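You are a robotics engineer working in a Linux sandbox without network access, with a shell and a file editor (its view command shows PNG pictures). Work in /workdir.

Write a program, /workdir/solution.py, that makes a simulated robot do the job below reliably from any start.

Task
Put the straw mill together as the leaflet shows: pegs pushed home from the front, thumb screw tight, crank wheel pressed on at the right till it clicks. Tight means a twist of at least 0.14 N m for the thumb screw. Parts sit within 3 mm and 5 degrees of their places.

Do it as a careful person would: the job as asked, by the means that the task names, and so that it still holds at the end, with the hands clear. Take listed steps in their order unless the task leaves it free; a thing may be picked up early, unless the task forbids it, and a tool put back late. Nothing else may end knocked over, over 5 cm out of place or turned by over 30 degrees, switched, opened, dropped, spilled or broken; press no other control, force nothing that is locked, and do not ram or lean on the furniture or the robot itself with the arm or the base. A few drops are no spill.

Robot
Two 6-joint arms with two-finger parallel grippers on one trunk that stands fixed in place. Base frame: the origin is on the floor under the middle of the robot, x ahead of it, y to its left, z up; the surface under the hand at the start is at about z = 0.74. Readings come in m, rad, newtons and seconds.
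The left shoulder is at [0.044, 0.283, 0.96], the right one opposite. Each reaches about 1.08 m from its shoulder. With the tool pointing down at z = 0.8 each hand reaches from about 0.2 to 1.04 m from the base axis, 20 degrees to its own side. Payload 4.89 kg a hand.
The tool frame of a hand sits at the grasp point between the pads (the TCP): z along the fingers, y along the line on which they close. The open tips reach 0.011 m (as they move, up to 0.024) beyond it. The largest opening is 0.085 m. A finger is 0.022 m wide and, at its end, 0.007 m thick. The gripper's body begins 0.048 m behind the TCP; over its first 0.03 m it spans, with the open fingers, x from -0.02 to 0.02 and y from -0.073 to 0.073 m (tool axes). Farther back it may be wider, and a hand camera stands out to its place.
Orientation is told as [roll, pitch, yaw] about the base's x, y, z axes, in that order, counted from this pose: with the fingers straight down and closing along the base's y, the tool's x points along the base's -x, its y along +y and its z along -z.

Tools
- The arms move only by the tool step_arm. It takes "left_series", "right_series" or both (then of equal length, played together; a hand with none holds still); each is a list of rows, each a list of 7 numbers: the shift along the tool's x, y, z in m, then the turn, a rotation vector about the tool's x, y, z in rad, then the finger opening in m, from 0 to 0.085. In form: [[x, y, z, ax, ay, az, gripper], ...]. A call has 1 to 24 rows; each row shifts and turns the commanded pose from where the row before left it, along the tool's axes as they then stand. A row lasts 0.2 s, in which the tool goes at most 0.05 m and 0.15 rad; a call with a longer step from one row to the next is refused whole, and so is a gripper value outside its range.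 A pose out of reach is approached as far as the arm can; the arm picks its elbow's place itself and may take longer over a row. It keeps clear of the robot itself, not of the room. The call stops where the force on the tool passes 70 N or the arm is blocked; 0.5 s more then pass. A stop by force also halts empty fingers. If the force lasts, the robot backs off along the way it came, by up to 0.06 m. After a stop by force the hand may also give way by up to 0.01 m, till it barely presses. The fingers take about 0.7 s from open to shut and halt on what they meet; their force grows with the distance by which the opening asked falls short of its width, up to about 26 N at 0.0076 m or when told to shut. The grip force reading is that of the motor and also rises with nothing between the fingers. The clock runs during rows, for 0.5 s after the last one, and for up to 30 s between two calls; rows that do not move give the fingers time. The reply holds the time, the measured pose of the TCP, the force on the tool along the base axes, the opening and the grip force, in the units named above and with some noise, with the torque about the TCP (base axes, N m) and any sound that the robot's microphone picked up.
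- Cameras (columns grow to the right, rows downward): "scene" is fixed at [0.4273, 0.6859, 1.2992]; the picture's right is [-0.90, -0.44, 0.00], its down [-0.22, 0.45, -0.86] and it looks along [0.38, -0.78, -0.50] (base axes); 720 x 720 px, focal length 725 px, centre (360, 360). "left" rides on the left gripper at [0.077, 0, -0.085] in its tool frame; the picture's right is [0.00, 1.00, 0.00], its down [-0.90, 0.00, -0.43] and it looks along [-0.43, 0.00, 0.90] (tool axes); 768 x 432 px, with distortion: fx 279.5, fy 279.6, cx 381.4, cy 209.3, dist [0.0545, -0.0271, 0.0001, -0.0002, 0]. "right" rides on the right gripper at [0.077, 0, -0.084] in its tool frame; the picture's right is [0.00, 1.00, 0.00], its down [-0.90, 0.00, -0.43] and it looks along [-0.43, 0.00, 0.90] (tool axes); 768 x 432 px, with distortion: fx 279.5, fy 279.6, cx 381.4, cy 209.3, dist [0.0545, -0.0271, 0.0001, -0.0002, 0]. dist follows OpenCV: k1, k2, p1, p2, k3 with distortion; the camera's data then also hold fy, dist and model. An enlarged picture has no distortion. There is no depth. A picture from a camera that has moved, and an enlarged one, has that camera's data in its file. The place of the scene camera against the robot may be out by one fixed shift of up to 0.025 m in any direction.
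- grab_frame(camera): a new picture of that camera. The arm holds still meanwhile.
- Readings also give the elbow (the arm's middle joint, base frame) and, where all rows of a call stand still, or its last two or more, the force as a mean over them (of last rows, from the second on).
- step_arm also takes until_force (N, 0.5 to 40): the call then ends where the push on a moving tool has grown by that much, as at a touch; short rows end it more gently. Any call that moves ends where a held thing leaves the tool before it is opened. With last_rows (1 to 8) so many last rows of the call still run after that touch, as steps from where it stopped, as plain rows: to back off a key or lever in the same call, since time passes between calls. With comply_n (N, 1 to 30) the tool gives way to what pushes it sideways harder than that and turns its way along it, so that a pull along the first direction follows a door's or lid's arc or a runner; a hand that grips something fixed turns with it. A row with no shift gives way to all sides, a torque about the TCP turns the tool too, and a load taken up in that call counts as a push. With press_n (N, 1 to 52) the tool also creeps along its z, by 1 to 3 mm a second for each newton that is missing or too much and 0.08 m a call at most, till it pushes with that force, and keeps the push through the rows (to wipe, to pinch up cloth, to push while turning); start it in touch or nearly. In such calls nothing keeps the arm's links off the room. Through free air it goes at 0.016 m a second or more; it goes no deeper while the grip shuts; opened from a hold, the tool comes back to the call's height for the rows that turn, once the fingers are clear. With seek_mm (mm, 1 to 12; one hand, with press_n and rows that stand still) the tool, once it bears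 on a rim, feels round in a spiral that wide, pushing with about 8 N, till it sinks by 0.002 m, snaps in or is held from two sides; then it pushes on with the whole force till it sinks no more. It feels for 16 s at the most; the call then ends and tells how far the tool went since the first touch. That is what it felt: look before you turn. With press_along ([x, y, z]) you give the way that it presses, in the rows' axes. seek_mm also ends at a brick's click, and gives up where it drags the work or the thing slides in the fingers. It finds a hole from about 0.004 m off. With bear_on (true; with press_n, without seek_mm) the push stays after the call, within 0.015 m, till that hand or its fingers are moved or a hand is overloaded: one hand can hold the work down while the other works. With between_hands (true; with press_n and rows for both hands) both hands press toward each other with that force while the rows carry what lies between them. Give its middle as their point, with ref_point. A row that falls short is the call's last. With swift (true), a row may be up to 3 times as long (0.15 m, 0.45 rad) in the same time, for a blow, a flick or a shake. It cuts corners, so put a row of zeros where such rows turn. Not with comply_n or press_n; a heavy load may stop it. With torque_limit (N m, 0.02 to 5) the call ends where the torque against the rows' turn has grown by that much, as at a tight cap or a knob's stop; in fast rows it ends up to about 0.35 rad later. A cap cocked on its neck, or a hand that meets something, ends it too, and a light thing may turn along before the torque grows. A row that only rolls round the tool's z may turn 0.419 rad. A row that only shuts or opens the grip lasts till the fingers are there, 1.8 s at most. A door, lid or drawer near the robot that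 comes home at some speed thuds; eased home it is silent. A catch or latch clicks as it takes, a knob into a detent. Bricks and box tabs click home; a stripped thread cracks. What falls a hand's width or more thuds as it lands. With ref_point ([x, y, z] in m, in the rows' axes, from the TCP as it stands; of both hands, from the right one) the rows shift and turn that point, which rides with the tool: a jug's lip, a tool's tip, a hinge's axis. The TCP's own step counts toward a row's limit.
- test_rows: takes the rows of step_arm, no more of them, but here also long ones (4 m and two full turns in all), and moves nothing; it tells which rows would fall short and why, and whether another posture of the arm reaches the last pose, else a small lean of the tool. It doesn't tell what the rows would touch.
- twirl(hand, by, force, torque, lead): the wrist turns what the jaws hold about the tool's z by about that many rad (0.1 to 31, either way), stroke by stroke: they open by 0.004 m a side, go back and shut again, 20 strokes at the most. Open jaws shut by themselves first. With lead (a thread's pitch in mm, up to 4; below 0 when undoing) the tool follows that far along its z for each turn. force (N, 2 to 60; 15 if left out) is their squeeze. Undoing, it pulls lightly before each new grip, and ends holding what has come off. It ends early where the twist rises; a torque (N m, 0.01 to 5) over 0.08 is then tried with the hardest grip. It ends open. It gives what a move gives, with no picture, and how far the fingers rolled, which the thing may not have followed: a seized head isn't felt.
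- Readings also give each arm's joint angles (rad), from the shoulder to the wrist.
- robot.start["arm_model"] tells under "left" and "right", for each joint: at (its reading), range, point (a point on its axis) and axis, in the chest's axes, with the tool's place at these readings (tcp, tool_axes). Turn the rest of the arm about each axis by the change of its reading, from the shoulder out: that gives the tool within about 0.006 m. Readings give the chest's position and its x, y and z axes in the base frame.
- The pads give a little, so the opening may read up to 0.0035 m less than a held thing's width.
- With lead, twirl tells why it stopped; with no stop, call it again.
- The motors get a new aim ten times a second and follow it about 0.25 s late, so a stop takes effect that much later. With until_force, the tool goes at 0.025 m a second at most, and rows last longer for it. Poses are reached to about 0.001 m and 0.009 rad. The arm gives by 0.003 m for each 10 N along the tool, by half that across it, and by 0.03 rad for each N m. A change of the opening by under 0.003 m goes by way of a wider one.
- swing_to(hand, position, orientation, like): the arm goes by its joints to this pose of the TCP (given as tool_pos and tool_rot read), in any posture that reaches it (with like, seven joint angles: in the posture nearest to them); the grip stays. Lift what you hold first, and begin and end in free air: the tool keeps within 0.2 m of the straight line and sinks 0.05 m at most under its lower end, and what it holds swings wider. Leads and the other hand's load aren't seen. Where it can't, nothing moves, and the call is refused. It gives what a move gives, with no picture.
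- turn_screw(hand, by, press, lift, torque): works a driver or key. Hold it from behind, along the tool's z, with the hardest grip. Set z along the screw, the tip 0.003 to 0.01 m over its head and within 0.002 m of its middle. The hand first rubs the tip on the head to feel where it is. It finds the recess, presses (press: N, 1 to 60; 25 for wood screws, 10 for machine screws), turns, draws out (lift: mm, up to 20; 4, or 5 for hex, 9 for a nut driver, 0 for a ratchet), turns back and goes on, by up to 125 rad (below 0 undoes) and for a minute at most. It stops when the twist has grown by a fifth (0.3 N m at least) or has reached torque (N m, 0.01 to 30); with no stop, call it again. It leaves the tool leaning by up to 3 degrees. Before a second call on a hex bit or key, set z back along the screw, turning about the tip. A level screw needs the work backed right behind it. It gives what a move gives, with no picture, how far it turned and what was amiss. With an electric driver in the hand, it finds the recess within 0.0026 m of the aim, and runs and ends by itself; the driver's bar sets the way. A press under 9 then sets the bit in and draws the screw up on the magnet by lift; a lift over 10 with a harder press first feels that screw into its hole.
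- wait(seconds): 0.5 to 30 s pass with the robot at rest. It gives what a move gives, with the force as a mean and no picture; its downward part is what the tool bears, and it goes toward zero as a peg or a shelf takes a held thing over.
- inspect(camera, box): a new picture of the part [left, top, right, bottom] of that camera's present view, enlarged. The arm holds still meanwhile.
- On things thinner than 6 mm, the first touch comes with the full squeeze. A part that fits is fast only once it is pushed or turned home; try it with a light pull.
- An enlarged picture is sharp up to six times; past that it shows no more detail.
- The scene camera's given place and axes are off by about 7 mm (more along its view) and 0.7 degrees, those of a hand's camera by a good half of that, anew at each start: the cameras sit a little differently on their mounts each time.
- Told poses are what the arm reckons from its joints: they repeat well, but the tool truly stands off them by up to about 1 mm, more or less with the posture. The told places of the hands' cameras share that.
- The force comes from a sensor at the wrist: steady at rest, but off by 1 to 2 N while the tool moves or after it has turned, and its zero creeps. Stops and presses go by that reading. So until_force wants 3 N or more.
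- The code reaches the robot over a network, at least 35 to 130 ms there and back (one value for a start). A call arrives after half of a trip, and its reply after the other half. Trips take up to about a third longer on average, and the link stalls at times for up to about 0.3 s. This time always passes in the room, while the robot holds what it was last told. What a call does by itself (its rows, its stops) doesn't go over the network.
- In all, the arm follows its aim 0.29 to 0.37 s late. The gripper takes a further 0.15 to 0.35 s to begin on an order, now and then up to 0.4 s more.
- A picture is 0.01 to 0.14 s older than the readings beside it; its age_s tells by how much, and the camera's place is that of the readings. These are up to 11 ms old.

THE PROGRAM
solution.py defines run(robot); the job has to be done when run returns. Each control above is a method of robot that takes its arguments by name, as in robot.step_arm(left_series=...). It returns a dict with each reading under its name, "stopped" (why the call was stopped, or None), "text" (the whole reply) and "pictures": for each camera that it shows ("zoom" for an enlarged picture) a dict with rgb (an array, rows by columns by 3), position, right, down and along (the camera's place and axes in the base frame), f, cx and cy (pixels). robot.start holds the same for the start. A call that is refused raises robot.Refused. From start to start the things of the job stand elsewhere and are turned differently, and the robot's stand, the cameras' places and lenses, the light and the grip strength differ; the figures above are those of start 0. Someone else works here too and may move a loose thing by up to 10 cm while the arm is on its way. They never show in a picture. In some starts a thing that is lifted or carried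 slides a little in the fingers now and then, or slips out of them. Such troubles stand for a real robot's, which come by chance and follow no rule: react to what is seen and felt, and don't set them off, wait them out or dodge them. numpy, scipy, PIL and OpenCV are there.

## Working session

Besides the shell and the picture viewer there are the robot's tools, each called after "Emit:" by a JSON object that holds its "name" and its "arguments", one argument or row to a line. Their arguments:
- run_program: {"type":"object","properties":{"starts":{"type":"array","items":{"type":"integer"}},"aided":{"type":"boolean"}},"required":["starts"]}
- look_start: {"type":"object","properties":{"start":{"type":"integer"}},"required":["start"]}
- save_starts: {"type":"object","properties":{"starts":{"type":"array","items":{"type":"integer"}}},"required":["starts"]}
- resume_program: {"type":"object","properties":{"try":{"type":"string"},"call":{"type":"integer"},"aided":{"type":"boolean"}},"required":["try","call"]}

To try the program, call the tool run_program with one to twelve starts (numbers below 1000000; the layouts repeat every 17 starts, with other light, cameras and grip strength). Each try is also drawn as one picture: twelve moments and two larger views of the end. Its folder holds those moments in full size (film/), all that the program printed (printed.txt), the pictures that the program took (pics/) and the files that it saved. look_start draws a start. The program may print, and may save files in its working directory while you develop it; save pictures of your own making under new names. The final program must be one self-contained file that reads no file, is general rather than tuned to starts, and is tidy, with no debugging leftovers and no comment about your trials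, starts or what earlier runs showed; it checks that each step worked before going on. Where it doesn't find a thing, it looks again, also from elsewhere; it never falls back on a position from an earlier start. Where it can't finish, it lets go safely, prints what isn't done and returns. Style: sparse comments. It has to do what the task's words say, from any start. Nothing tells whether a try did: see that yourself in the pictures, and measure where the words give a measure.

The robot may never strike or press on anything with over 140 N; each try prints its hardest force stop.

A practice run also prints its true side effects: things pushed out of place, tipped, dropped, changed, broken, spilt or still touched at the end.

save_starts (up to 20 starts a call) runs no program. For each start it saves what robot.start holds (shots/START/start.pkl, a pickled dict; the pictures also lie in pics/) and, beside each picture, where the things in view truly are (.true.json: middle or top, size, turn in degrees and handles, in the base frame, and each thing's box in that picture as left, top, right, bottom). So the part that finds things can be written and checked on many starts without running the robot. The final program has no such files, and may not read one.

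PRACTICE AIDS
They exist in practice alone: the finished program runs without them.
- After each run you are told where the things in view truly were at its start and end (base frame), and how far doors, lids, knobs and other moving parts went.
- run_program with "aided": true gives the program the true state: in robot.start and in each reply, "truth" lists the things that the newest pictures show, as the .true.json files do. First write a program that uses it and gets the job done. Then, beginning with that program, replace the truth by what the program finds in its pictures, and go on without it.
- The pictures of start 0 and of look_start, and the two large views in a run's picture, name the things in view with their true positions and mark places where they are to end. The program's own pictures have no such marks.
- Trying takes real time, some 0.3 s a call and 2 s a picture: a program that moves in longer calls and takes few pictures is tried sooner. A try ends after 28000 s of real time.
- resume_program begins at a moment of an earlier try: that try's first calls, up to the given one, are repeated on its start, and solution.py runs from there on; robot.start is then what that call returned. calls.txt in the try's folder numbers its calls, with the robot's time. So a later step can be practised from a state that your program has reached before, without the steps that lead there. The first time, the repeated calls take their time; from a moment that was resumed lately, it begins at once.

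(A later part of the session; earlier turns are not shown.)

```bash
cd /workdir && cat src/e_arm.py src/f_paths.py
```

```text
# ---------------------------------------------------------------- the arms

class Setback(Exception):
    """A step did not go as it should."""


def tip_reach(width):
    """How far the finger tips stand beyond the TCP at this opening."""
    return np.sqrt(0.0571 ** 2 - (width / 2 - 0.0052) ** 2) - 0.0328


def gripper(width):
    return gripper_shape(int(round(width / MM)))


@functools.lru_cache(None)
def gripper_shape(width):
    w, t, bow = width / 2, tip_reach(width * MM) / MM, 61.5 + 0.135 * width
    boxes = [((-11, 11), (w, w + 7), (t - 38, t)),
             ((-8, 8), (w + 7, w + 13.5), (t - 42, t - 6)),
             ((-13.5, 13.5), (w, w + 20), (t - 58, t - 38)),
             ((-9, 9), (w + 20, w + 31), (t - 58, t - 43)),
             ((-9, 9), (w + 20, (w + 31 + bow) / 2), (t - 75, t - 52)),
             ((-9, 9), (40, bow), (-95, t - 70)),
             ((-17.5, 17.5), (min(w, 14), w + 8), (-60, t - 58)),
             ((-17.5, 17.5), (-35, 35), (-72, -49)),
             ((-19.5, 19.5), (-42.5, 42.5), (-103, -72))]
    solids = [b for xs, ys, zs in boxes for b in mirrored(xs, ys, zs, 'black')]
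    fittings = [((-54, -30), 18, (-122, -84)), ((37, 52), 7, (-128, -112)), ((52, 65), 7, (-122, -105)),
                ((64, 76), 22, (-116, -89)), ((76, 99), 22, (-116, -83))]
    solids += [Box(xs, (-y, y), zs, 'black') for xs, y, zs in fittings]
    return Shape(solids + [Round(Z, (-195, -103), 38, 'black'), Round(Z, (-103, -70), (38, 20), 'black')], pitch=8.0)


def segment_distance(P, a, b):
    k = np.clip((P - a) @ (b - a) / ((b - a) @ (b - a)), 0, 1)
    return norm(P - a - k[:, None] * (b - a))


class Hand:
    """One arm: its kinematics (the left arm mirrors the right), its readings and its moves."""
    LINK = 0.047

    def __init__(self, rig, side):
        self.rig, self.side = rig, side
        self.mirror = np.array([1.0, 1.0 if side == 'right' else -1.0, 1.0])
        model = rig.state['arm_model'][side]
        p, axes = np.array(model['point']), np.array(model['axis'])
        self.shoulder = p[0] + rig.state['chest position']
        self.upper, self.fore = norm(np.cross(p[3] - p[0], axes[1])), norm(np.cross(p[4] - p[3], axes[1]))
        self.offset, self.wrist = abs((p[5] - p[0]) @ axes[1]), abs((p[6] - p[5]) @ axes[5])
        self.length = abs((model['tcp'] - p[5]) @ axes[6])
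        self.limits = np.delete(model['range'], 2, 0) + [0.08, -0.08]
        self.limits[2, 0], self.limits[4] = 0.2, (0.45, np.pi - 0.45)
        self.camera = inv(self.T) @ camera_pose(rig.state['pictures'][side])
        self.home = pose(self.shoulder + self.mirror * [0.44, 0.0, 0.12], DOWN)
        self.opening, self.load, self.grip = OPEN, None, None

    def read(self, name):
        return np.array(self.rig.state[f'{self.side}_{name}'], float)

    @property
    def T(self):
        return pose(self.read('tool_pos'), Rotation.from_euler('xyz', self.read('tool_rot')).as_matrix() @ DOWN)

    @property
    def q(self):
        return np.delete(self.read('joint angles'), 2)

    @property
    def width(self):
        return float(self.read('width'))

    @property
    def force(self):
        return self.read('ft_force')

    def ik(self, T, strict=True):
        """Joint angles for any array of poses; NaN where a pose is out of reach."""
        x, y, z = (T[..., :3, k] * self.mirror * self.mirror[k] for k in range(3))
        W = (T[..., :3, 3] - self.shoulder) * self.mirror - self.length * z
        with np.errstate(invalid='ignore'):
            pan = np.arctan2(W[..., 1], W[..., 0]) - np.arcsin(self.offset / norm(W[..., :2]))
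            out = np.stack([np.cos(pan), np.sin(pan), 0 * pan], -1)
            side = np.cross(Z, out)
            link = unit(np.cross(z, side))
            V = W - self.wrist * link
            u, v = (V * out).sum(-1), V[..., 2]
            elbow = np.arccos((u * u + v * v - self.upper ** 2 - self.fore ** 2) / (2 * self.upper * self.fore))
            lift = np.arctan2(u, v) - np.arctan2(self.fore * np.sin(elbow), self.upper + self.fore * np.cos(elbow))
            pitch = np.arctan2(-link[..., 2], (link * out).sum(-1))
            q = np.stack([pan, lift, elbow, lift + elbow - pitch, np.arccos((z * side).sum(-1)),
                          np.arctan2((y * link).sum(-1), -(x * link).sum(-1))], -1)
            good = ((q > self.limits[:, 0]) & (q < self.limits[:, 1])).all(-1) & (pitch > -1.6) & (pitch < 1.1)
        return np.where(good[..., None], q, np.nan) if strict else q

    def chain(self, q):
        """The tool's pose and the arm's links, as pairs of end points."""
        out = np.array([np.cos(q[0]), np.sin(q[0]), 0])
        side = np.array([-out[1], out[0], 0])
        pitch = q[1] + q[2] - q[3]
        link, down = out * np.cos(pitch) - Z * np.sin(pitch), -out * np.sin(pitch) - Z * np.cos(pitch)
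        z, b = side * np.cos(q[4]) + down * np.sin(q[4]), side * np.sin(q[4]) - down * np.cos(q[4])
        x, y = b * np.sin(q[5]) - link * np.cos(q[5]), b * np.cos(q[5]) + link * np.sin(q[5])
        elbow = self.upper * (out * np.sin(q[1]) + Z * np.cos(q[1]))
        w1 = elbow + self.fore * (out * np.sin(q[1] + q[2]) + Z * np.cos(q[1] + q[2]))
        w2 = w1 + self.offset * side
        w3 = w2 + self.wrist * link
        links = [(elbow, w1), (w1 - 0.02 * side, w2), (w2 - 0.025 * link, w3), (w3 - 0.025 * z, w3 + 0.04 * z)]
        R = np.array([x, y, z]).T * np.outer(self.mirror, self.mirror)
        return pose(self.shoulder + (w3 + self.length * z) * self.mirror, R), self.shoulder + np.array(links) * self.mirror

    def bodies(self):
        """The gripper and the links where they stand now."""
        found = [Body('gripper', self.T, gripper(self.width))]
        for a, b in self.chain(self.q)[1]:
            R = Rotation.align_vectors([b - a], [Z])[0].as_matrix()
            tube = Round(Z, (-40, norm(b - a) / MM + 40), 45, 'black')
            found.append(Body('link', pose(a, R), Shape([tube], pitch=15.0)))
        return found

    def play(self, poses, **options):
        """Runs through the poses, a row for each. Tells whether it got to the end unstopped."""
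        rows, last = [], self.T
        for T in poses:
            step, last = inv(last) @ T, T
            rows.append([float(v) for v in (*step[:3, 3], *rotvec(step), self.opening)])
        for part in np.array_split(np.array(rows), -(-len(rows) // 24)):
            if self.rig.call('step_arm', **{f'{self.side}_series': part.tolist()}, **options)['stopped']:
                return False
        return True

    def line(self, T, step=0.015, **options):
        still = [] if 'until_force' in options else [T]
        return self.play(straight(self.T, T, step) + still, **options)

    def set_opening(self, width):
        self.opening = float(np.clip(width, 0, OPEN))
        self.play([self.T] * 3)


def straight(A, B, step, angle=0.1):
    d, w = B[:3, 3] - A[:3, 3], rotvec(inv(A) @ B)
    n = int(max(norm(d) / step, norm(w) / angle)) + 1
    return [pose(A[:3, 3] + d * k / n, A[:3, :3] @ rot(w * k / n)) for k in range(1, n + 1)]


class Rig:
    """The robot with its latest readings, and its cameras with the errors of their mounts."""

    def __init__(self, robot):
        self.robot, self.state = robot, dict(robot.start)
        self.lenses = dict(robot.start['pictures'])
        self.mounts = {name: Slack(0.015, 0.015) if name == 'scene' else Slack(0.006, 0.01) for name in self.lenses}
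        self.hands = [Hand(self, 'right'), Hand(self, 'left')]

    def call(self, name, **arguments):
        try:
            reply = getattr(self.robot, name)(**arguments)
        except self.robot.Refused as refusal:
            raise Setback(f'{name} was refused: {refusal}')
        self.state.update(reply)
        return reply

    def other(self, hand):
        return self.hands[hand is self.hands[0]]

    def photo(self, camera, box=None):
        rows, columns = self.lenses[camera]['rgb'].shape[:2]
        wide = [0, 0, columns, rows] if camera == 'scene' else [0.13 * columns, 0, 0.87 * columns, 0.74 * rows]
        picture = self.call('inspect', camera=camera, box=[int(v) for v in box or wide])['pictures']['zoom']
        return View(picture, self.mounts[camera], [b for h in self.hands for b in h.bodies()])

    def eye(self, hand):
        if hand is None:
            return camera_pose(self.lenses['scene']) @ self.mounts['scene'].T
        return hand.T @ hand.camera @ self.mounts[hand.side].T

    def shoot(self, hand, points, border=0.01):
        """An enlarged picture of the points by a hand's camera or, with no hand, by the scene camera."""
        camera = hand.side if hand else 'scene'
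        lens = self.lenses[camera]
        size = np.array(lens['rgb'].shape[1::-1])
        C = apply(inv(self.eye(hand)), points)
        scale = lens['f'] / np.maximum(C[:, 2:], 0.02)
        lo = np.clip(((C[:, :2] - border) * scale).min(0) + [lens['cx'], lens['cy']], 0, size)
        hi = np.clip(((C[:, :2] + border) * scale).max(0) + [lens['cx'], lens['cy']], 0, size)
        half = size * max(((hi - lo) / size).max(), 1 / 6) / 2
        middle = np.clip((lo + hi) / 2, half, size - half)
        return self.photo(camera, [*(middle - half), *(middle + half)])



# ---------------------------------------------------------------- moving clear of things

class Obstacles:
    """Points on all that an arm has to keep clear of."""

    def __init__(self, bodies, points):
        P = np.vstack([points] + [apply(b.T, b.shape.skin) for b in bodies])
        self.points = P[P[:, 2] > TABLE + 2 * MM]
        self.tall = P[P[:, 2] > TABLE + 0.04][::5]

    def nearest(self, shape, T, far=0.04):
        """The distance of the point nearest to the shape, and that point."""
        P, corners = self.points, apply(T, shape.corners)
        for k, lo, hi in zip(range(3), corners.min(0) - far, corners.max(0) + far):
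            P = P[(P[:, k] > lo) & (P[:, k] < hi)]
        gaps = shape.distance(apply(inv(T), P))
        return (gaps.min(), P[gaps.argmin()]) if (gaps < far).any() else (far, None)

    def link_gap(self, hand, q):
        links = hand.chain(q)[1]
        gaps = [segment_distance(self.tall, a, b).min(initial=1.0) for a, b in links]
        return min(*gaps, links[..., 2].min() - TABLE - 0.04) - hand.LINK

    def arm_gap(self, hand, T):
        """The least distance of the arm and its load from anything; negative where the pose is out of reach."""
        q = hand.ik(T)
        if np.isnan(q[0]):
            return -1.0
        solids = [(gripper(hand.width), T)] + ([(hand.load.shape, T @ inv(hand.grip))] if hand.load else [])
        gaps = [min(self.nearest(s, S)[0], apply(S, s.corners)[:, 2].min() - TABLE) for s, S in solids]
        return min(*gaps, self.link_gap(hand, q))


def raised(hand, T, level):
    """The pose lifted to the level; as far as the arm's reach demands, it leans outward and is drawn in."""
    if level <= T[2, 3]:
        return T
    out, place = unit((T[:3, 3] - hand.shoulder) * [1, 1, 0]), np.r_[T[:2, 3], level]
    poses = np.array([pose(place - out * 0.01 * max(k - 8, 0), rot(np.cross(out, Z) * 0.025 * min(k, 8)) @ T[:3, :3])
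                      for k in range(40)])
    return poses[(hand.ik(poses)[:, 2] > 0.3).argmax()]


def sweep(hand, A, B):
    """Poses from A to B that turn as the joints would and, where that is in reach, keep to the straight line."""
    qa, qb = hand.ik(np.array([A, B]), strict=False)
    if np.isnan(qa + qb).any():
        return straight(A, B, 0.02)
    n = int(max(norm(B[:3, 3] - A[:3, 3]) / 0.02, np.abs(qb - qa).max() / 0.1)) + 1
    shares = np.arange(1, n) / n
    arcs = [hand.chain(qa + (qb - qa) * k)[0] for k in shares]
    line = [pose(A[:3, 3] + (B - A)[:3, 3] * k, T[:3, :3]) for k, T in zip(shares, arcs)]
    smooth = np.abs(np.diff(hand.ik(np.array(line + [B])), axis=0, prepend=[qa])).max() < 0.3
    return (line if smooth else arcs) + [B]


def route(hand, goal, obstacles):
    """The best of the ways at several heights, as rows that slow down near things; None if none is clear."""
    start, best, lowest = hand.T, None, np.inf
    least = min(0.008, *(obstacles.arm_gap(hand, T) - 1.5 * MM for T in (start, goal)))
    for rise in (0, 0.03, 0.06, 0.1, 0.14, 0.19, 0.25, 0.32):
        cost = 6 * rise
        if cost > lowest:
            break
        level = min(start[2, 3], goal[2, 3]) + rise
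        corners = [start, raised(hand, start, level), raised(hand, goal, level), goal]
        poses = [T for A, B in zip(corners, corners[1:]) if not np.allclose(A, B) for T in sweep(hand, A, B)] or [goal]
        gaps = list(itertools.takewhile(lambda gap: gap > least, (obstacles.arm_gap(hand, T) for T in poses)))
        cost += np.sum(np.clip(1 - np.array(gaps) / 0.025, 0, 3) ** 2)
        if len(gaps) == len(poses) and cost < lowest:
            best, lowest = paced([start] + poses, np.clip(gaps, 0.008, 0.025 if hand.load else 0.04)), cost
    return best


def paced(poses, steps):
    """Rows along the poses with the given step lengths, easing in and out."""
    poses = np.array(poses)
    turns = Rotation.from_matrix(poses[:, :3, :3])
    rows = np.maximum(norm(np.diff(poses[:, :3, 3], axis=0)) / steps, (turns[:-1].inv() * turns[1:]).magnitude() / 0.13)
    clock = np.r_[0, np.cumsum(rows + 1e-6)]
    ticks = np.cumsum(np.convolve(np.ones(int(clock[-1]) + 1), np.ones(3)))
    ticks = np.minimum(ticks / ticks[-1] * clock[-1], clock[-1])
    places = np.array([np.interp(ticks, clock, poses[:, k, 3]) for k in range(3)]).T
    return [pose(p, R) for p, R in zip(places, Slerp(clock, turns)(ticks).as_matrix())]


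def vantages(hand, target, distance, heading=0.0, lean=(0, 0)):
    """Tool poses that show the target beside the fingers; the later ones lean outward, for more reach."""
    out = unit((target - hand.shoulder) * [1, 1, 0])
    upright = rot(Z * (np.arctan2(out[1], out[0]) + np.radians(heading))) @ DOWN
    sight = hand.camera[:3, 3] + distance * unit(np.array([-0.27, 0, 1]))
    for more in range(0, 50, 5):
        R = rot(np.cross(out, Z) * np.radians(lean[0] + more) + out * np.radians(lean[1])) @ upright
        T = pose(target - R @ sight, R)
        if hand.ik(T)[2] > 0.5:
            yield T
```

```bash
cd /workdir && cat src/g_plan.py src/k_job.py src/y_dev.py src/probe5.py
```

```text
# ---------------------------------------------------------------- choosing grips

TIGHT, ROOMY = 1.5 * MM, 7 * MM
HOVER, LIFT = 0.06, 0.04
ALL_ROUND = range(-180, 180, 10)
ROLLER_GRIPS = [(turned(X, range(-30, 31, 6)), 40, 0, range(-21, 22, 7), range(-35, 36, 7), (6, 9))]
# The attitudes in which the fingers close along y, the width, the height of the spot gripped,
# its shifts along x, the tool's leans about y, and how far the tips go past the spot.
GRIPS = {
    'pale roller': ROLLER_GRIPS,
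    'dark roller': ROLLER_GRIPS,
    'saddle': [([np.eye(4)], 11, 20.5, range(-20, 21, 5), ALL_ROUND, (0, 3, 6, 10))],
    'bridge': [([np.eye(4)], 32, 9, range(-30, 31, 6), ALL_ROUND, (-3, -1, 1, 3, 5, 6.5))],
    'peg': [(turned(Z, [90]), 18, 0, (-20, -17, -14, -11), range(-90, 91, 10), (-1, 1, 3, 5, 6.5))],
    'screw': [(turned(Z, range(0, 180, 30)), 31, 38, (0,), range(-50, 51, 5), (3, 6))],
    'guide': [(turned(Z, [90]), 54, 11, range(-20, 21, 5), range(-180, 180, 4), (-2, 1, 4, 6.5, 8.5)),
              ([np.eye(4)], 60, 8, (-12, 0, 12), ALL_ROUND, (-2, 1, 5))],
    'wheel': [(turned(Z, range(0, 180, 15)), 56, 10, (-3, 0, 3), range(-180, 180, 10), (-2, 0, 2, 4, 7))],
}


class Grips:
    """The ways to hold a part: the tool's poses in the part's frame, the widths, and how poor each hold is."""

    def __init__(self, kind):
        shape, rows = SHAPES[kind], []
        for attitudes, width, height, shifts, leans, depths in GRIPS[kind]:
            tip = tip_reach(width * MM)
            for A in attitudes:
                face = shape.skin[np.abs(apply(inv(A), shape.skin)[:, 1] - width * MM / 2) < 0.4 * MM]
                leaning = [L @ F @ pose(R=DOWN) for L in turned(Y, leans) for F in EITHER_WAY]
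                for shift, L, depth in itertools.product(shifts, leaning, depths):
                    T = A @ pose((shift * MM, 0, height * MM)) @ L @ pose(Z * (depth * MM - tip))
                    x, _, z = apply(inv(T), face).T
                    cover = np.sum((np.abs(x) < 0.0105) & (z < tip) & (z > tip - 0.025))
                    rows.append((T, width * MM, cover, (shift - np.mean(shifts)) / 25))
        T, width, cover, lever = map(np.array, zip(*rows))
        keep = cover > 0.2 * cover.max()
        self.T, self.width, self.inverse = T[keep], width[keep], np.linalg.inv(T[keep])
        self.cost = (3 * (1 - cover / cover.max()) ** 2 + lever ** 2)[keep]
        self.groups = [(w, self.width == w) for w in np.unique(self.width)]

    def cramp(self, point, margin, back=0.0):
        """For each grip, the cost of the hand's nearness to a point in the part's frame."""
        local, gap = self.inverse[:, :3] @ np.r_[point, 1] + back * Z, np.empty(len(self.T))
        for width, k in self.groups:
            gap[k] = gripper(width + margin).distance(local[k])
        return np.where(gap > TIGHT, 3 * ramp(gap, ROOMY, TIGHT) ** 2, np.inf)


grips_of = functools.lru_cache(None)(Grips)


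class Place:
    """A pose of a part, with the moves that a hand holding it there has to be free to make."""

    def __init__(self, T, moves, margin, cost, short=None):
        self.T, self.moves, self.margin, self.cost = T, moves, margin, cost
        self.seat, self.short = short is not None, short

    def ways(self, tool):
        return np.array([M @ tool @ pose(-back * Z) for M, back in self.moves])

    def strain(self, hands, grips):
        """For each hand and grip, how awkward it is; infinite where out of reach or too near the table."""
        tool, cost = self.T @ grips.T, np.full((len(hands), len(grips.T)), np.inf, np.float32)
        lean = np.arccos(np.clip(-tool[:, 2, 2], -1, 1))
        usable = lean < np.radians(75 if self.seat else 61)
        for width, group in grips.groups:
            k, corners = usable & group, gripper(width).corners
            heights = tool[k, 2, :3] @ corners.T + tool[k, 2, 3:] - TABLE
            usable[k] = (heights > np.where(corners[:, 2] > 0, 1.8 * MM, 0.01)).all(1)
        ways = self.ways(tool[usable])
        for hand, row in zip(hands, cost):
            q = hand.ik(ways)
            stretch, roll, fold = q[..., 2].min(0), np.abs(q[..., 5]).max(0), np.abs(q[..., 4] - np.pi / 2).max(0)
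            awkward = 3 * ramp(stretch, 0.6, 0.25) ** 2 + ramp(roll, 2.6, 2.9) + 2 * ramp(fold, 0.7, 1.1)
            possible = (stretch > 0.25) & (roll < 2.9) & (np.ptp(q[..., 5], axis=0) < 3)
            row[usable] = np.where(possible, awkward + lean[usable] ** 2 + self.cost, np.inf)
        return cost


def on_table(T, cost=0.0, margin=14 * MM):
    moves = [(pose(up * Z), back) for up, back in ((0, 0), (0.02, 0), (LIFT, 0), (0, 0.025), (0, HOVER))]
    return Place(T, moves, margin, cost)


def seats(step, mill):
    """The places at which to let go of a part; one that slides down by itself may be let go a little short."""
    R, places = mill[:3, :3], []
    for short in np.array(step.shorts) * MM:
        shifts = np.linspace(-step.way * short, step.entry, int(step.depth / 0.02) + 2)
        moves = [(pose(R @ (d - shifts[0])), 0) for d in (*shifts, step.standoff)]
        if step.kind == 'screw':
            moves += [(mill @ A @ inv(mill), 0) for A in turned(Z, (-30, -60, -90))]
        for G in step.goals:
            knob_up = 0.5 * (1 + G[2, 0]) if step.kind == 'wheel' else 0.0
            places.append(Place(mill @ pose(shifts[0]) @ G, moves, 8 * MM, knob_up + 300 * short, short))
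    return places


Leg = collections.namedtuple('Leg', 'hand grip width opening target cost')


class Planner:
    """Finds the hands, grips and stops on the table that bring a part to a seat. Room is checked only as needed."""

    def __init__(self, hands, part, targets, obstacles):
        self.hands, self.part, self.obstacles, self.grips = hands, part, obstacles, grips_of(part.kind)
        self.places = [on_table(part.T), on_table(part.T, 0.7, 7 * MM)] + targets
        self.strain = np.array([p.strain(hands, self.grips) for p in self.places])
        self.cramp = np.zeros_like(self.strain[:, :1])
        self.hold = self.grips.cost.astype(np.float32)
        self.checked = set()

    def check(self, index, h, k):
        """Checks one hold. The nearest point found counts against all other grips as well."""
        self.checked.add((index, h, k))
        place, grips = self.places[index], self.grips
        ways, shape = place.ways(place.T @ grips.T[k]), gripper(grips.width[k] + place.margin)
        own = self.part.shape.skin
        own = own[gripper(grips.width[k] + 6 * MM).distance(apply(grips.inverse[k], own)).argmin()]
        self.hold[np.isinf(grips.cramp(own, 6 * MM))] = np.inf
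        nearest = [self.obstacles.nearest(shape, T, ROOMY) for T in ways]
        (gap, point), (M, back) = min(zip(nearest, place.moves), key=lambda pair: pair[0][0])
        for other, row, strain in zip(self.places, self.cramp, self.strain):
            if gap < ROOMY and other.moves is place.moves and strain.min() < np.inf:
                row[:] = np.maximum(row, grips.cramp(apply(inv(M @ other.T), point), place.margin, back))
        hand = self.hands[h]
        if gap > TIGHT and min(self.obstacles.link_gap(hand, q) for q in hand.ik(ways)) < 0.012:
            self.strain[index, h, norm(grips.T[:, :3, 2] - grips.T[k, :3, 2]) < 0.01] = np.inf

    def cheapest(self, legs):
        """The cost of the best way, and its holds (place, hand, grip) in order, as far as is known by now."""
        cost, is_seat = self.strain + self.cramp, np.array([p.seat for p in self.places])
        reached, stages, ends = np.where(np.arange(len(cost)) < 2, 0, np.inf).astype(np.float32), [], []
        for _ in range(legs):
            live = np.isfinite(reached)
            carried = (reached[live, None, None] + cost[live]).min(0, initial=np.inf) + self.hold
            stages.append((reached, carried))
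            placed = (carried + cost).min((1, 2))
            ends.append(np.where(is_seat, placed, np.inf))
            reached = np.where(is_seat, np.inf, placed)
        last, place = np.unravel_index(np.argmin(ends), (legs, len(cost)))
        total, holds = ends[last][place], []
        for reached, carried in stages[last::-1]:
            h, k = np.unravel_index((carried + cost[place]).argmin(), carried.shape)
            source = (reached + cost[:, h, k]).argmin()
            holds, place = [(source, h, k), (place, h, k)] + holds, source
        return total, holds

    def first_leg(self, legs):
        for _ in range(1500):
            total, holds = self.cheapest(legs)
            if total == np.inf:
                break
            if self.checked.issuperset(holds):
                (source, h, k), (target, _, _) = holds[:2]
                width = self.grips.width[k]
                return Leg(self.hands[h], self.grips.T[k], width, width + self.places[source].margin,
                           self.places[target], total)
            for hold in set(holds) - self.checked:
                self.check(*hold)
        return None


# ---------------------------------------------------------------- the job

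def offset(A, B):
    """The distance and the angle between two poses."""
    return norm(A[:3, 3] - B[:3, 3]), norm(rotvec(inv(A) @ B))


class Job:
    def __init__(self, robot):
        self.rig = Rig(robot)
        self.bench = Bench(self.rig)

    def choose(self, step):
        """The part to take for this step, and the first leg of its way."""
        bench, best = self.bench, None
        for legs, stances, count in ((1, 0, 0), (2, 1, 4), (3, None, 2)):
            for part in [b for b in bench.loose if b.kind == step.kind]:
                part.loosen(bench.at_rest(part), 0, 0)
                targets = seats(step, bench.mill.T) + bench.stations(part, STANCES[part.kind][:stances], count)
                obstacles = Obstacles(bench.things(part), bench.clutter)
                leg = Planner(self.rig.hands, part, targets, obstacles).first_leg(legs)
                if leg and (best is None or leg.cost < best[1].cost):
                    best = part, leg
            if best and best[1].cost < 6 * legs:
                break
        if best is None:
            raise Setback(f'no way was found to bring the {step.kind} to its place')
        note('plan', step.name, best[1].hand.side, float(best[1].cost), 'seat' if best[1].target.seat else best[1].target.T[:3, 3] * 1000, best[1].target.short, best[1].grip[:3, 3] * 1000)  #dbg
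        return best

    def pick(self, part, leg):
        """Takes the part up. Returns False, with empty fingers, if it lies otherwise than the plan assumed."""
        bench, hand, planned = self.bench, leg.hand, part.T @ leg.grip
        hand.set_opening(leg.opening)
        bench.travel(hand, planned @ pose(-HOVER * Z))
        if not bench.relocate(hand, part):
            raise Setback(f'the {part.kind} is not where it was')
        tool = part.T @ leg.grip
        if np.any(np.array(offset(tool, planned)) > (4 * MM, 0.07)):
            return False
        hand.line(tool @ pose(-0.035 * Z), 0.01)
        if not hand.line(tool, 0.004, until_force=6):
            hand.line(tool @ pose(-HOVER * Z))
            raise Setback(f'the fingers met something on the way to the {part.kind}')
        note('  at part', (inv(tool) @ hand.T)[:3, 3] * 1000, rotvec(inv(tool) @ hand.T) * 1000)  #dbg
        hand.set_opening(leg.width - 0.012)
        note('  closed', hand.width * 1000, float(hand.read('gripper_force')), hand.force)  #dbg
        if not -4.5 * MM < hand.width - leg.width < 2 * MM:
            hand.set_opening(leg.opening)
            hand.line(tool @ pose(-HOVER * Z))
            raise Setback(f'the fingers did not close on the {part.kind} as they should')
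        bench.loose.remove(part)
        hand.load, hand.grip = part, inv(part.T) @ hand.T
        hand.line(pose(LIFT * Z) @ hand.T, 0.01)
        bench.sight(hand)
        return True

    def set_down(self, hand, place):
        bench, part = self.bench, hand.load
        bench.travel(hand, pose(LIFT * Z) @ place.T @ hand.grip)
        bench.sight(hand)
        tool = place.T @ hand.grip
        hand.line(pose(8 * MM * Z) @ tool, 0.01)
        hand.line(pose(-2 * MM * Z) @ tool, 1.5 * MM, until_force=4)
        note('  down', (hand.T - tool)[:3, 3] * 1000, hand.force)  #dbg
        part.loosen(hand.T @ inv(hand.grip), 0, 0)
        bench.loose.append(part)
        hand.load = None
        hand.set_opening(hand.width + place.margin + MM)
        hand.line(hand.T @ pose(-HOVER * Z), 0.012)

    def mount(self, hand, step, place):
        bench, part = self.bench, hand.load
        goal = pose(step.way * place.short) @ inv(bench.mill.T) @ place.T
        spot = apply(bench.mill.T, goal[:3, 3] + (step.entry if step.depth > 0.05 and step.way[2] else 0))

        def tool(mill, shift):
            return mill @ pose(shift) @ goal @ hand.grip

        bench.travel(hand, tool(bench.mill.T, step.standoff))
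        mill = bench.sight(hand, spot)
        hand.line(tool(mill, step.entry), 0.006)
        for attempt in range(4):
            mill = bench.sight(hand, spot)
            way = mill[:3, :3] @ step.way
            left = (tool(mill, 0 * Z) - hand.T)[:3, 3] @ way
            note('  aim', (tool(mill, -left * step.way) - hand.T)[:3, 3] @ mill[:3, :3] * 1000, rotvec(tool(mill, 0 * Z) @ inv(hand.T)) @ mill[:3, :3] * 1000, hand.force)  #dbg
            end = place.short or -3 * MM
            hand.play([tool(mill, -d * step.way) for d in np.linspace(left - 1.5 * MM, end, int((left - end) / (2.5 * MM)) + 1)], until_force=8)
            left = (tool(mill, 0 * Z) - hand.T)[:3, 3] @ way
            note('  in', (tool(mill, 0 * Z) - hand.T)[:3, 3] @ mill[:3, :3] * 1000, rotvec(tool(mill, 0 * Z) @ inv(hand.T)) @ mill[:3, :3] * 1000, hand.force, bool(self.rig.state['stopped']))  #dbg
            if left < place.short + 1.5 * MM:
                break
            hand.line(pose(-5 * MM * way) @ hand.T, 0.005)
        else:
            raise Setback(f'the {step.name} does not go in')
        if step.kind in ('screw', 'wheel'): raise Setback('stop')  #dbg
        part.loosen(bench.mill.T @ goal, 0, 0)
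        bench.mounted.append(part)
        hand.load = None
        hand.set_opening(hand.width + place.margin + MM)
        hand.play(straight(hand.T, tool(mill, step.entry), 0.01) + straight(tool(mill, step.entry), tool(mill, step.standoff), 0.01))
        bench.examine(hand, part, goal)

    def carry_out(self, step):
        for _ in range(8):
            part, leg = self.choose(step)
            if not self.pick(part, leg):
                continue
            if leg.target.seat:
                return self.mount(leg.hand, step, leg.target)
            self.set_down(leg.hand, leg.target)


import pickle, time
np.set_printoptions(precision=1, suppress=True, linewidth=200)
LOG, PICS, CALLS = [], [], [0]
def note(*a):
    line = f'[{CALLS[0]}] ' + ' '.join(f'{v:.2f}' if isinstance(v, float) else '(' + ' '.join(f'{u:.2f}' if isinstance(u, float) else str(u) for u in v) + ')' if isinstance(v, tuple) else str(v) for v in a)
    with open('log.txt', 'a') as f:
        f.write(line + '\n')
_call = Rig.call
def call(self, name, **kw):
    CALLS[0] += 1
    r = _call(self, name, **kw)
    if name == 'inspect':
        PICS.append((kw['camera'], r['pictures']['zoom'], {k: v for k, v in self.state.items() if k != 'pictures'}))
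    with open('replies.txt', 'a') as f:
        f.write(f'[{CALLS[0]}] {name} ' + str({k: (len(v) if 'series' in k else v) for k, v in kw.items()}) + '\n' + r['text'] + '\n\n')
    return r
Rig.call = call
def show(view, bodies, others=()):
    im = view.rgb[:, :, ::-1].clip(0, 255).astype(np.uint8).copy()
    for t in trace_all([view], bodies, others, 0.001):
        gap, bel, W = t.match(0.0004)
        for p, b in zip(view.project(W), bel):
            cv2.circle(im, tuple(int(x) for x in p * 16), 14, (255, 255, 0) if b > .3 else (255, 0, 255), -1, cv2.LINE_AA, 4)
    cv2.imwrite(f'o{CALLS[0]:03d}{"s" if im.shape[0] > 600 else "h"}.jpg', im)
def checkpoint(job):
    def plain(b): return (b.kind, b.T.tolist())
    b = job.bench
    if b.mill is None or not hasattr(b, 'spots'): return
    state = dict(calls=CALLS[0], mounts={k: m.x.tolist() for k, m in job.rig.mounts.items()}, fixtures=[plain(x) for x in b.fixtures], loose=[plain(x) for x in b.loose],
                 mounted=[plain(x) for x in b.mounted], clutter=b.clutter.astype(np.float32), spots=b.spots.astype(np.float32), arm_model=job.rig.state['arm_model'],
                 hands=[(h.opening, h.load and plain(h.load), None if h.grip is None else h.grip.tolist(), h.camera.tolist()) for h in job.rig.hands],
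                 lenses={k: {**v, 'rgb': v['rgb'].shape} for k, v in job.rig.lenses.items()}, state={k: v for k, v in job.rig.state.items() if k != 'pictures'})
    pickle.dump(state, open(f'ck{CALLS[0]:03d}.pkl', 'wb'))
def restore(robot, blob):
    import base64, zlib
    s = pickle.loads(zlib.decompress(base64.b64decode(blob)))
    CALLS[0] = s['calls']
    class Proxy:
        start = {**s['state'], 'pictures': {k: {**v, 'rgb': np.zeros(v['rgb'], np.uint8)} for k, v in s['lenses'].items()}}
        def __getattr__(self, k): return getattr(robot, k)
    job = Job(Proxy())
    def body(x): return Body(x[0], np.array(x[1]))
    b = job.bench
    for k, x in s['mounts'].items(): job.rig.mounts[k].x = np.array(x)
    b.fixtures, b.loose, b.mounted = ([body(x) for x in s[k]] for k in ('fixtures', 'loose', 'mounted'))
    b.mill, b.clutter, b.spots = b.fixtures[0], s['clutter'].astype(float), s['spots'].astype(float)
    for h, (o, load, grip, cam) in zip(job.rig.hands, s['hands']):
        h.opening, h.load, h.grip, h.camera = o, load and body(load), grip and np.array(grip), np.array(cam)
    return job

def run(robot):
    job = Job(robot)
    try:
        job.bench.survey()
        for step in STEPS:
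            checkpoint(job)
            job.carry_out(step)
    except Setback as e:
        note('SETBACK', e); print(e)
    finally:
        checkpoint(job)
        pickle.dump((robot.start, PICS), open('survey.pkl', 'wb'))
```

```bash
cd /workdir && cat src/h_bench.py
```

```text
# ---------------------------------------------------------------- the bench

class Bench:
    """What stands on the table, and the looking that finds it."""

    def __init__(self, rig):
        self.rig, self.mill = rig, None
        self.fixtures, self.loose, self.mounted = [], [], []
        self.clutter = np.zeros((0, 3))

    def things(self, but=None):
        return [b for b in self.fixtures + self.mounted + self.loose if b is not but]

    def obstacles(self, hand, but=None):
        return Obstacles(self.things(but) + self.rig.other(hand).bodies(), self.clutter)

    def move(self, hand, goal):
        rows = route(hand, goal, self.obstacles(hand))
        if rows is None:
            raise Setback(f'no clear way for the {hand.side} arm')
        if not hand.play(rows):
            raise Setback(f'the {hand.side} arm was stopped on its way: {self.rig.state["stopped"]}')

    def park(self, hand):
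        if norm(hand.T[:3, 3] - hand.home[:3, 3]) > 0.02:
            self.move(hand, hand.home)

    def travel(self, hand, goal):
        self.park(self.rig.other(hand))
        self.move(hand, goal)

    def face(self, hand, target, distance, heading=0.0, lean=(0, 0), above=0.0):
        """Brings a hand's camera to bear on the target, if there is room for that."""
        obstacles = Obstacles(self.things(), self.clutter)
        for farther in (1, 1.15, 1.3, 1.5):
            for T in vantages(hand, target, distance * farther, heading, lean):
                if T[2, 3] > TABLE + above and obstacles.arm_gap(hand, T) > 0.025:
                    self.travel(hand, T)
                    return True
        return False

    def overlook(self, targets, heading=0.0):
        """Wide views of the targets from high above, each by the nearer hand."""
        views = []
        for hand in self.rig.hands:
            for target in targets:
                nearer = norm(target - hand.shoulder) <= norm(target - self.rig.other(hand).shoulder)
                if nearer and self.face(hand, target, 0.44, heading, above=0.32):
                    views.append(self.rig.photo(hand.side))
        return views

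    def find_mill(self):
        views = []
        for x, y in ((0.8, 0.12), (0.55, 0.2), (0.9, 0.4), (0.5, 0.5)):
            views += self.overlook(np.array([(x, -y, TABLE), (x, y, TABLE)]))
            chart = Chart(views, (0.3, -0.7), (1.2, 0.7), 5 * MM)
            for _, T in chart.search('mill', turned(Z, range(0, 180, 15)), 3):
                self.mill = Body('mill', T).loosen(T, (0.02, 0.02, MM), (0, 0, 0.2))
                fit(views, [self.mill], [self.mill.slack], blurs=(8, 5))
                if self.calibrate(views) > 0.75:
                    self.fixtures.append(self.mill)
                    return views
                for slack in [*self.rig.mounts.values(), *(v.slack for v in views)]:
                    slack.x = np.zeros(6)
        raise Setback("the mill's frame was not found")

    def calibrate(self, views, blurs=(4, 2.5, 1.5)):
        """Fits the mill together with the cameras' mounts."""
        slacks = [self.mill.slack, *self.rig.mounts.values()]
        fit(views, [self.mill], slacks, blurs=blurs)
        fit(views, [self.mill], slacks + [v.slack for v in views], blurs=(1, 0.5, 0.3))
        return support(views, self.mill)[0]

    def align_scene(self):
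        for hand in self.rig.hands:
            self.park(hand)
        wide, mount = self.rig.photo('scene'), self.rig.mounts['scene']
        for trace in trace_all([wide], [self.mill], [], MM):
            du, dv = trace.best_shift(40)
            mount.x[3:5] += dv / wide.f, -du / wide.f
        close = self.rig.shoot(None, apply(self.mill.T, self.mill.shape.corners), 0.02)
        fit([wide, close], [self.mill], [mount], blurs=(1.5, 1, 0.5, 0.3))
        note('scene', support([close], self.mill), mount.x * 1000)  #dbg
        return wide

    def find_leaflet(self, views):
        """The leaflet stands behind the mill and faces its front, which the bare frame does not tell."""
        M = self.mill.T
        chart = Chart(views, M[:2, 3] - 0.55, M[:2, 3] + 0.55, 7 * MM, [self.mill])
        slope = turn(X * np.radians(53.5))
        headings = turned(Z, [a + b for a in (0, 180) for b in range(-16, 17, 4)])
        found = []
        for score, T in chart.search('leaflet', [pose(R=M[:3, :3]) @ h @ slope for h in headings], 6):
            leaflet = Body('leaflet', T).loosen(T, (0.03, 0.03, 0.5 * MM), (0.01, 0, 0.1), T @ inv(slope))
            fit(views, [leaflet], [leaflet.slack], [self.mill], (10, 6, 3, 1.5))
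            found.append((score + support(views, leaflet, [self.mill], 1.0)[0], leaflet))
        score, leaflet = max(found, key=lambda f: f[0])
        note('leaflet', [round(f[0], 2) for f in found], leaflet.T[:2, 3])  #dbg
        if score < 0.9:
            return False
        if apply(inv(M), leaflet.middle)[1] < 0:
            self.mill.loosen(pose((TABLE - M[2, 3]) * Z) @ M @ turn(Z * np.pi), (0.01, 0.01, MM), (0, 0, 0.05))
        self.fixtures.append(leaflet)
        return True

    def around_mill(self, heading=0.0):
        spots = [(0.32, 0.12), (0.32, -0.12), (0.1, -0.2), (0.1, 0.2)]
        return self.overlook(apply(self.mill.T, [(s * x, y, 0) for s in (1, -1) for x, y in spots]), heading)

    def survey(self):
        views = self.find_mill() + self.around_mill()
        self.calibrate(views)
        scene = self.align_scene()
        if not self.find_leaflet(views + [scene]):
            views += self.overlook(apply(self.mill.T, [(x, y, 0) for x in (-0.2, 0.2) for y in (-0.35, 0.35)]))
            if not self.find_leaflet(views + [scene]):
                raise Setback('the leaflet was not found')
        close = []
        for hand in self.rig.hands:
            for heading, lean in ((-90, (15, 20)), (0, (35, 0)), (0, (0, 0)), (90, (15, -20))):
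                if self.face(hand, self.mill.middle, 0.25, heading, lean):
                    close.append(self.rig.shoot(hand, apply(self.mill.T, self.mill.shape.corners)))
        note('calib', self.calibrate(views + close, (2.5, 1.5)), len(close), self.mill.T[:3, 3] * 1000, *[self.rig.mounts[h.side].x * 1000 for h in self.rig.hands])  #dbg
        self.find(views, [step.kind for step in STEPS] + ['block'])
        self.map_table(views)

    def chart(self, views):
        corners = apply(self.mill.T, list(itertools.product((-0.56, 0.56), (-0.34, 0.34), (0,))))
        return Chart(views, corners.min(0), corners.max(0), 2.5 * MM, self.things())

    def candidates(self, chart, kind, stances):
        """Bodies that both the colours and the edges speak for, each with a score."""
        for score, T in chart.search(kind, [h @ s for s in stances for h in headings(kind, s)], 7):
            body = Body(kind, T).loosen(T, 5 * MM, (0.01, 0.01, 0.15))
            views = [v for v in chart.views if v.holds(v.project(body.middle), 20)]
            views = sorted(views, key=lambda v: norm(v.T[:3, 3] - body.middle) / v.f)[:5]
            fit(views, [body], [body.slack], self.things(), (3, 1.5, 0.6))
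            share, samples = support(views, body, self.things())
            if share > 0.62 and samples > 60 and score > 0.3:
                yield share + score / 2, body

    def find(self, views, kinds, any_stance=False):
        """Adds things of these kinds from the views, and returns the kinds that it did not find."""
        chart, missing = self.chart(views), list(kinds)
        found = [c for kind in sorted(set(kinds))
                 for c in self.candidates(chart, kind, STANCES[kind][:None if any_stance else 1])]
        for score, body in sorted(found, key=lambda c: -c[0]):
            skin = apply(body.T, body.shape.skin)
            shared = max(np.mean(b.shape.distance(apply(inv(b.T), skin)) < -MM) for b in self.things()
                         if {b.kind, body.kind} != {'screw', 'block'})
            if body.kind in missing and shared < 0.1:
                note('found', body.kind, score, body.middle * 1000)  #dbg
                missing.remove(body.kind)
                (self.fixtures if body.kind == 'block' else self.loose).append(body)
                if 'roller' in body.kind and chart.bare(apply(body.T, [(0, -0.03, 0), (0, 0.03, 0)])).max() < 0.5:
                    self.fixtures.append(Body('cradle', pose((TABLE + 25 * MM - body.T[2, 3]) * Z) @ body.T))
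        return missing

    def map_table(self, views):
        """Notes how far the table goes, and takes whatever else hides its green top for a low obstacle."""
        chart = self.chart(views)
        bare = ndimage.binary_opening(chart.level(0)[0][0] > 0.7, iterations=6)
        top = cv2.fillConvexPoly(np.zeros(bare.shape, np.uint8), cv2.convexHull(np.argwhere(bare)[:, ::-1]), 1)
        inland = ndimage.distance_transform_edt(top) * chart.cell
        self.spots = np.dstack([chart.grid, inland])[::8, ::8].reshape(-1, 4)
        filled, layers = inland > 0.01, []
        for height in np.arange(5, 21, 5) * MM:
            colours, bare = chart.level(height)
            filled = ndimage.binary_opening(filled & (bare < 0.4) & (colours.sum(0) > 0.5), np.ones((4, 4)))
            layers.append(chart.grid[filled] + height * Z)
        self.clutter = np.vstack(layers)

    def stations(self, part, stances, count=4):
        """Free places to set the part down: spread out, away from the table's edge and within easy reach."""
        taken = cKDTree(Obstacles(self.things(part), self.clutter).points[::3, :2])
        spots, inland = self.spots[:, :3], self.spots[:, 3]
        room = np.minimum(taken.query(spots[:, :2])[0], inland - 0.01) - part.shape.radius
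        reach = np.max([norm(spots - h.shoulder) for h in self.rig.hands], axis=0)
        cost = np.where(room > 0.012, 2 * reach + norm(spots - part.middle) - 8 * np.minimum(room, 0.04), np.inf)
        places = []
        while count and cost.min() < np.inf:
            spot, count = spots[cost.argmin()], count - 1
            cramped = 2 * ramp(room[cost.argmin()], 0.04, 0.012)
            cost[norm(spots - spot) < 0.13] = np.inf
            for T in (h @ s for s in stances for h in turned(Z, range(0, 360, 30))):
                places.append(on_table(pose(spot - apply(T, part.shape.middle) * [1, 1, 0]) @ T, 1.5 + cramped))
        return places

    def at_rest(self, part):
        """The part's pose, levelled and put at the height of what it lies on, if it is that near to such a pose."""
        T = part.T
        up = max([*np.eye(3), *-np.eye(3)], key=lambda axis: T[2, :3] @ axis)
        if 'roller' in part.kind:
            T, up = T @ turn(X * -np.arctan2(T[2, 1], T[2, 2])), Z
        if T[2, :3] @ up > np.cos(0.1):
            about = pose(part.shape.middle)
            T = T @ about @ turn(np.cross(up, T[2, :3])) @ inv(about)
        floors = {'cradle': 5 * MM, 'block': 4 * MM, 'mill': 14 * MM}
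        under = [floors[b.kind] for b in self.fixtures
                 if b.kind in floors and (np.abs(apply(inv(b.T), part.middle)) < b.shape.hi)[:2].all()]
        rise = TABLE + max(under, default=0) - apply(T, part.shape.corners)[:, 2].min()
        return pose(rise * Z) @ T if abs(rise) < 4 * MM else T

    def relocate(self, hand, part, blurs=(3, 1.5, 0.7, 0.3)):
        """Fits a loose part afresh from near by. Tells whether it is there."""
        T = self.at_rest(part)
        view = self.rig.shoot(hand, apply(T, part.shape.corners), 0.015)
        part.loosen(T, (5 * MM, 5 * MM, 0.3 * MM), (0.005, 0.005, 0.15))
        fit([view], [part], [part.slack], self.things(), blurs)
        share, samples = support([view], part, self.things())
        note('  relocate', part.kind, share, samples, part.slack.x * 1000); show(view, [part], self.things())  #dbg
        return share > 0.65

    def sight(self, hand, spot=None):
        """Fits the held part and, near the given spot, the mill as this hand sees it. Returns the mill's pose."""
        part, T = hand.load, hand.T @ inv(hand.grip)
        part.loosen(T, (3 * MM, 0.7 * MM, 3 * MM), (0.01, 0.06, 0.01), hand.T @ pose(0.012 * Z))
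        mill, points = Body('mill', self.mill.T), apply(T, part.shape.corners)
        others = self.things(self.mill) + [mill, part]
        if spot is None:
            views = [self.rig.shoot(hand, points)]
        else:
            points = np.vstack([points, spot])
            views = [self.rig.shoot(hand, points, 0.04), self.rig.shoot(None, points, 0.05)]
            mill.loosen(mill.T, MM, 0.003, pose(spot))
            views[1].slack = Slack(2 * MM, 0.002)
            fit(views, [mill], [mill.slack, views[1].slack], others, (1, 0.5, 0.25))
        fit(views, [part], [part.slack], others, (2, 1, 0.5, 0.25))
        share = support(views[:1], part, others)[0]
        note('  sight', part.kind, *[support([v], part, others) for v in views], part.slack.x * 1000, *([] if spot is None else ['mill', *[support([v], mill, others) for v in views], mill.slack.x * 1000])); [show(v, [part, mill], others) for v in views]  #dbg
        if share < 0.5:
            raise Setback(f'the {part.kind} is not seen in the fingers')
        hand.grip = inv(part.T) @ hand.T
        return mill.T

    def examine(self, hand, part, goal):
        """Fits a mounted part, and returns its pose in the mill's frame with the share of its edges borne out."""
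        mill = Body('mill', self.mill.T).loosen(self.mill.T, MM, 0.003, pose(part.middle))
        others, points = self.things(self.mill) + [mill], apply(part.T, part.shape.corners)
        views = [self.rig.shoot(hand, points, 0.03), self.rig.shoot(None, points, 0.05)]
        views[1].slack = Slack(2 * MM, 0.002)
        fit(views, [mill], [mill.slack, views[1].slack], others, (1, 0.5, 0.25))
        part.loosen(mill.T @ goal, 2 * MM, 0.04)
        fit(views, [part], [part.slack], others, (2, 1, 0.5, 0.25))
        found, share = inv(mill.T) @ part.T, support(views, part, others)[0]
        note('  examine', part.kind, *[support([v], part, others) for v in views], found[:3, 3] * 1000, np.degrees(rotvec(found @ inv(goal)))); [show(v, [part, mill], others) for v in views]  #dbg
        part.loosen(self.mill.T @ found, 0, 0)
        return found, share
```

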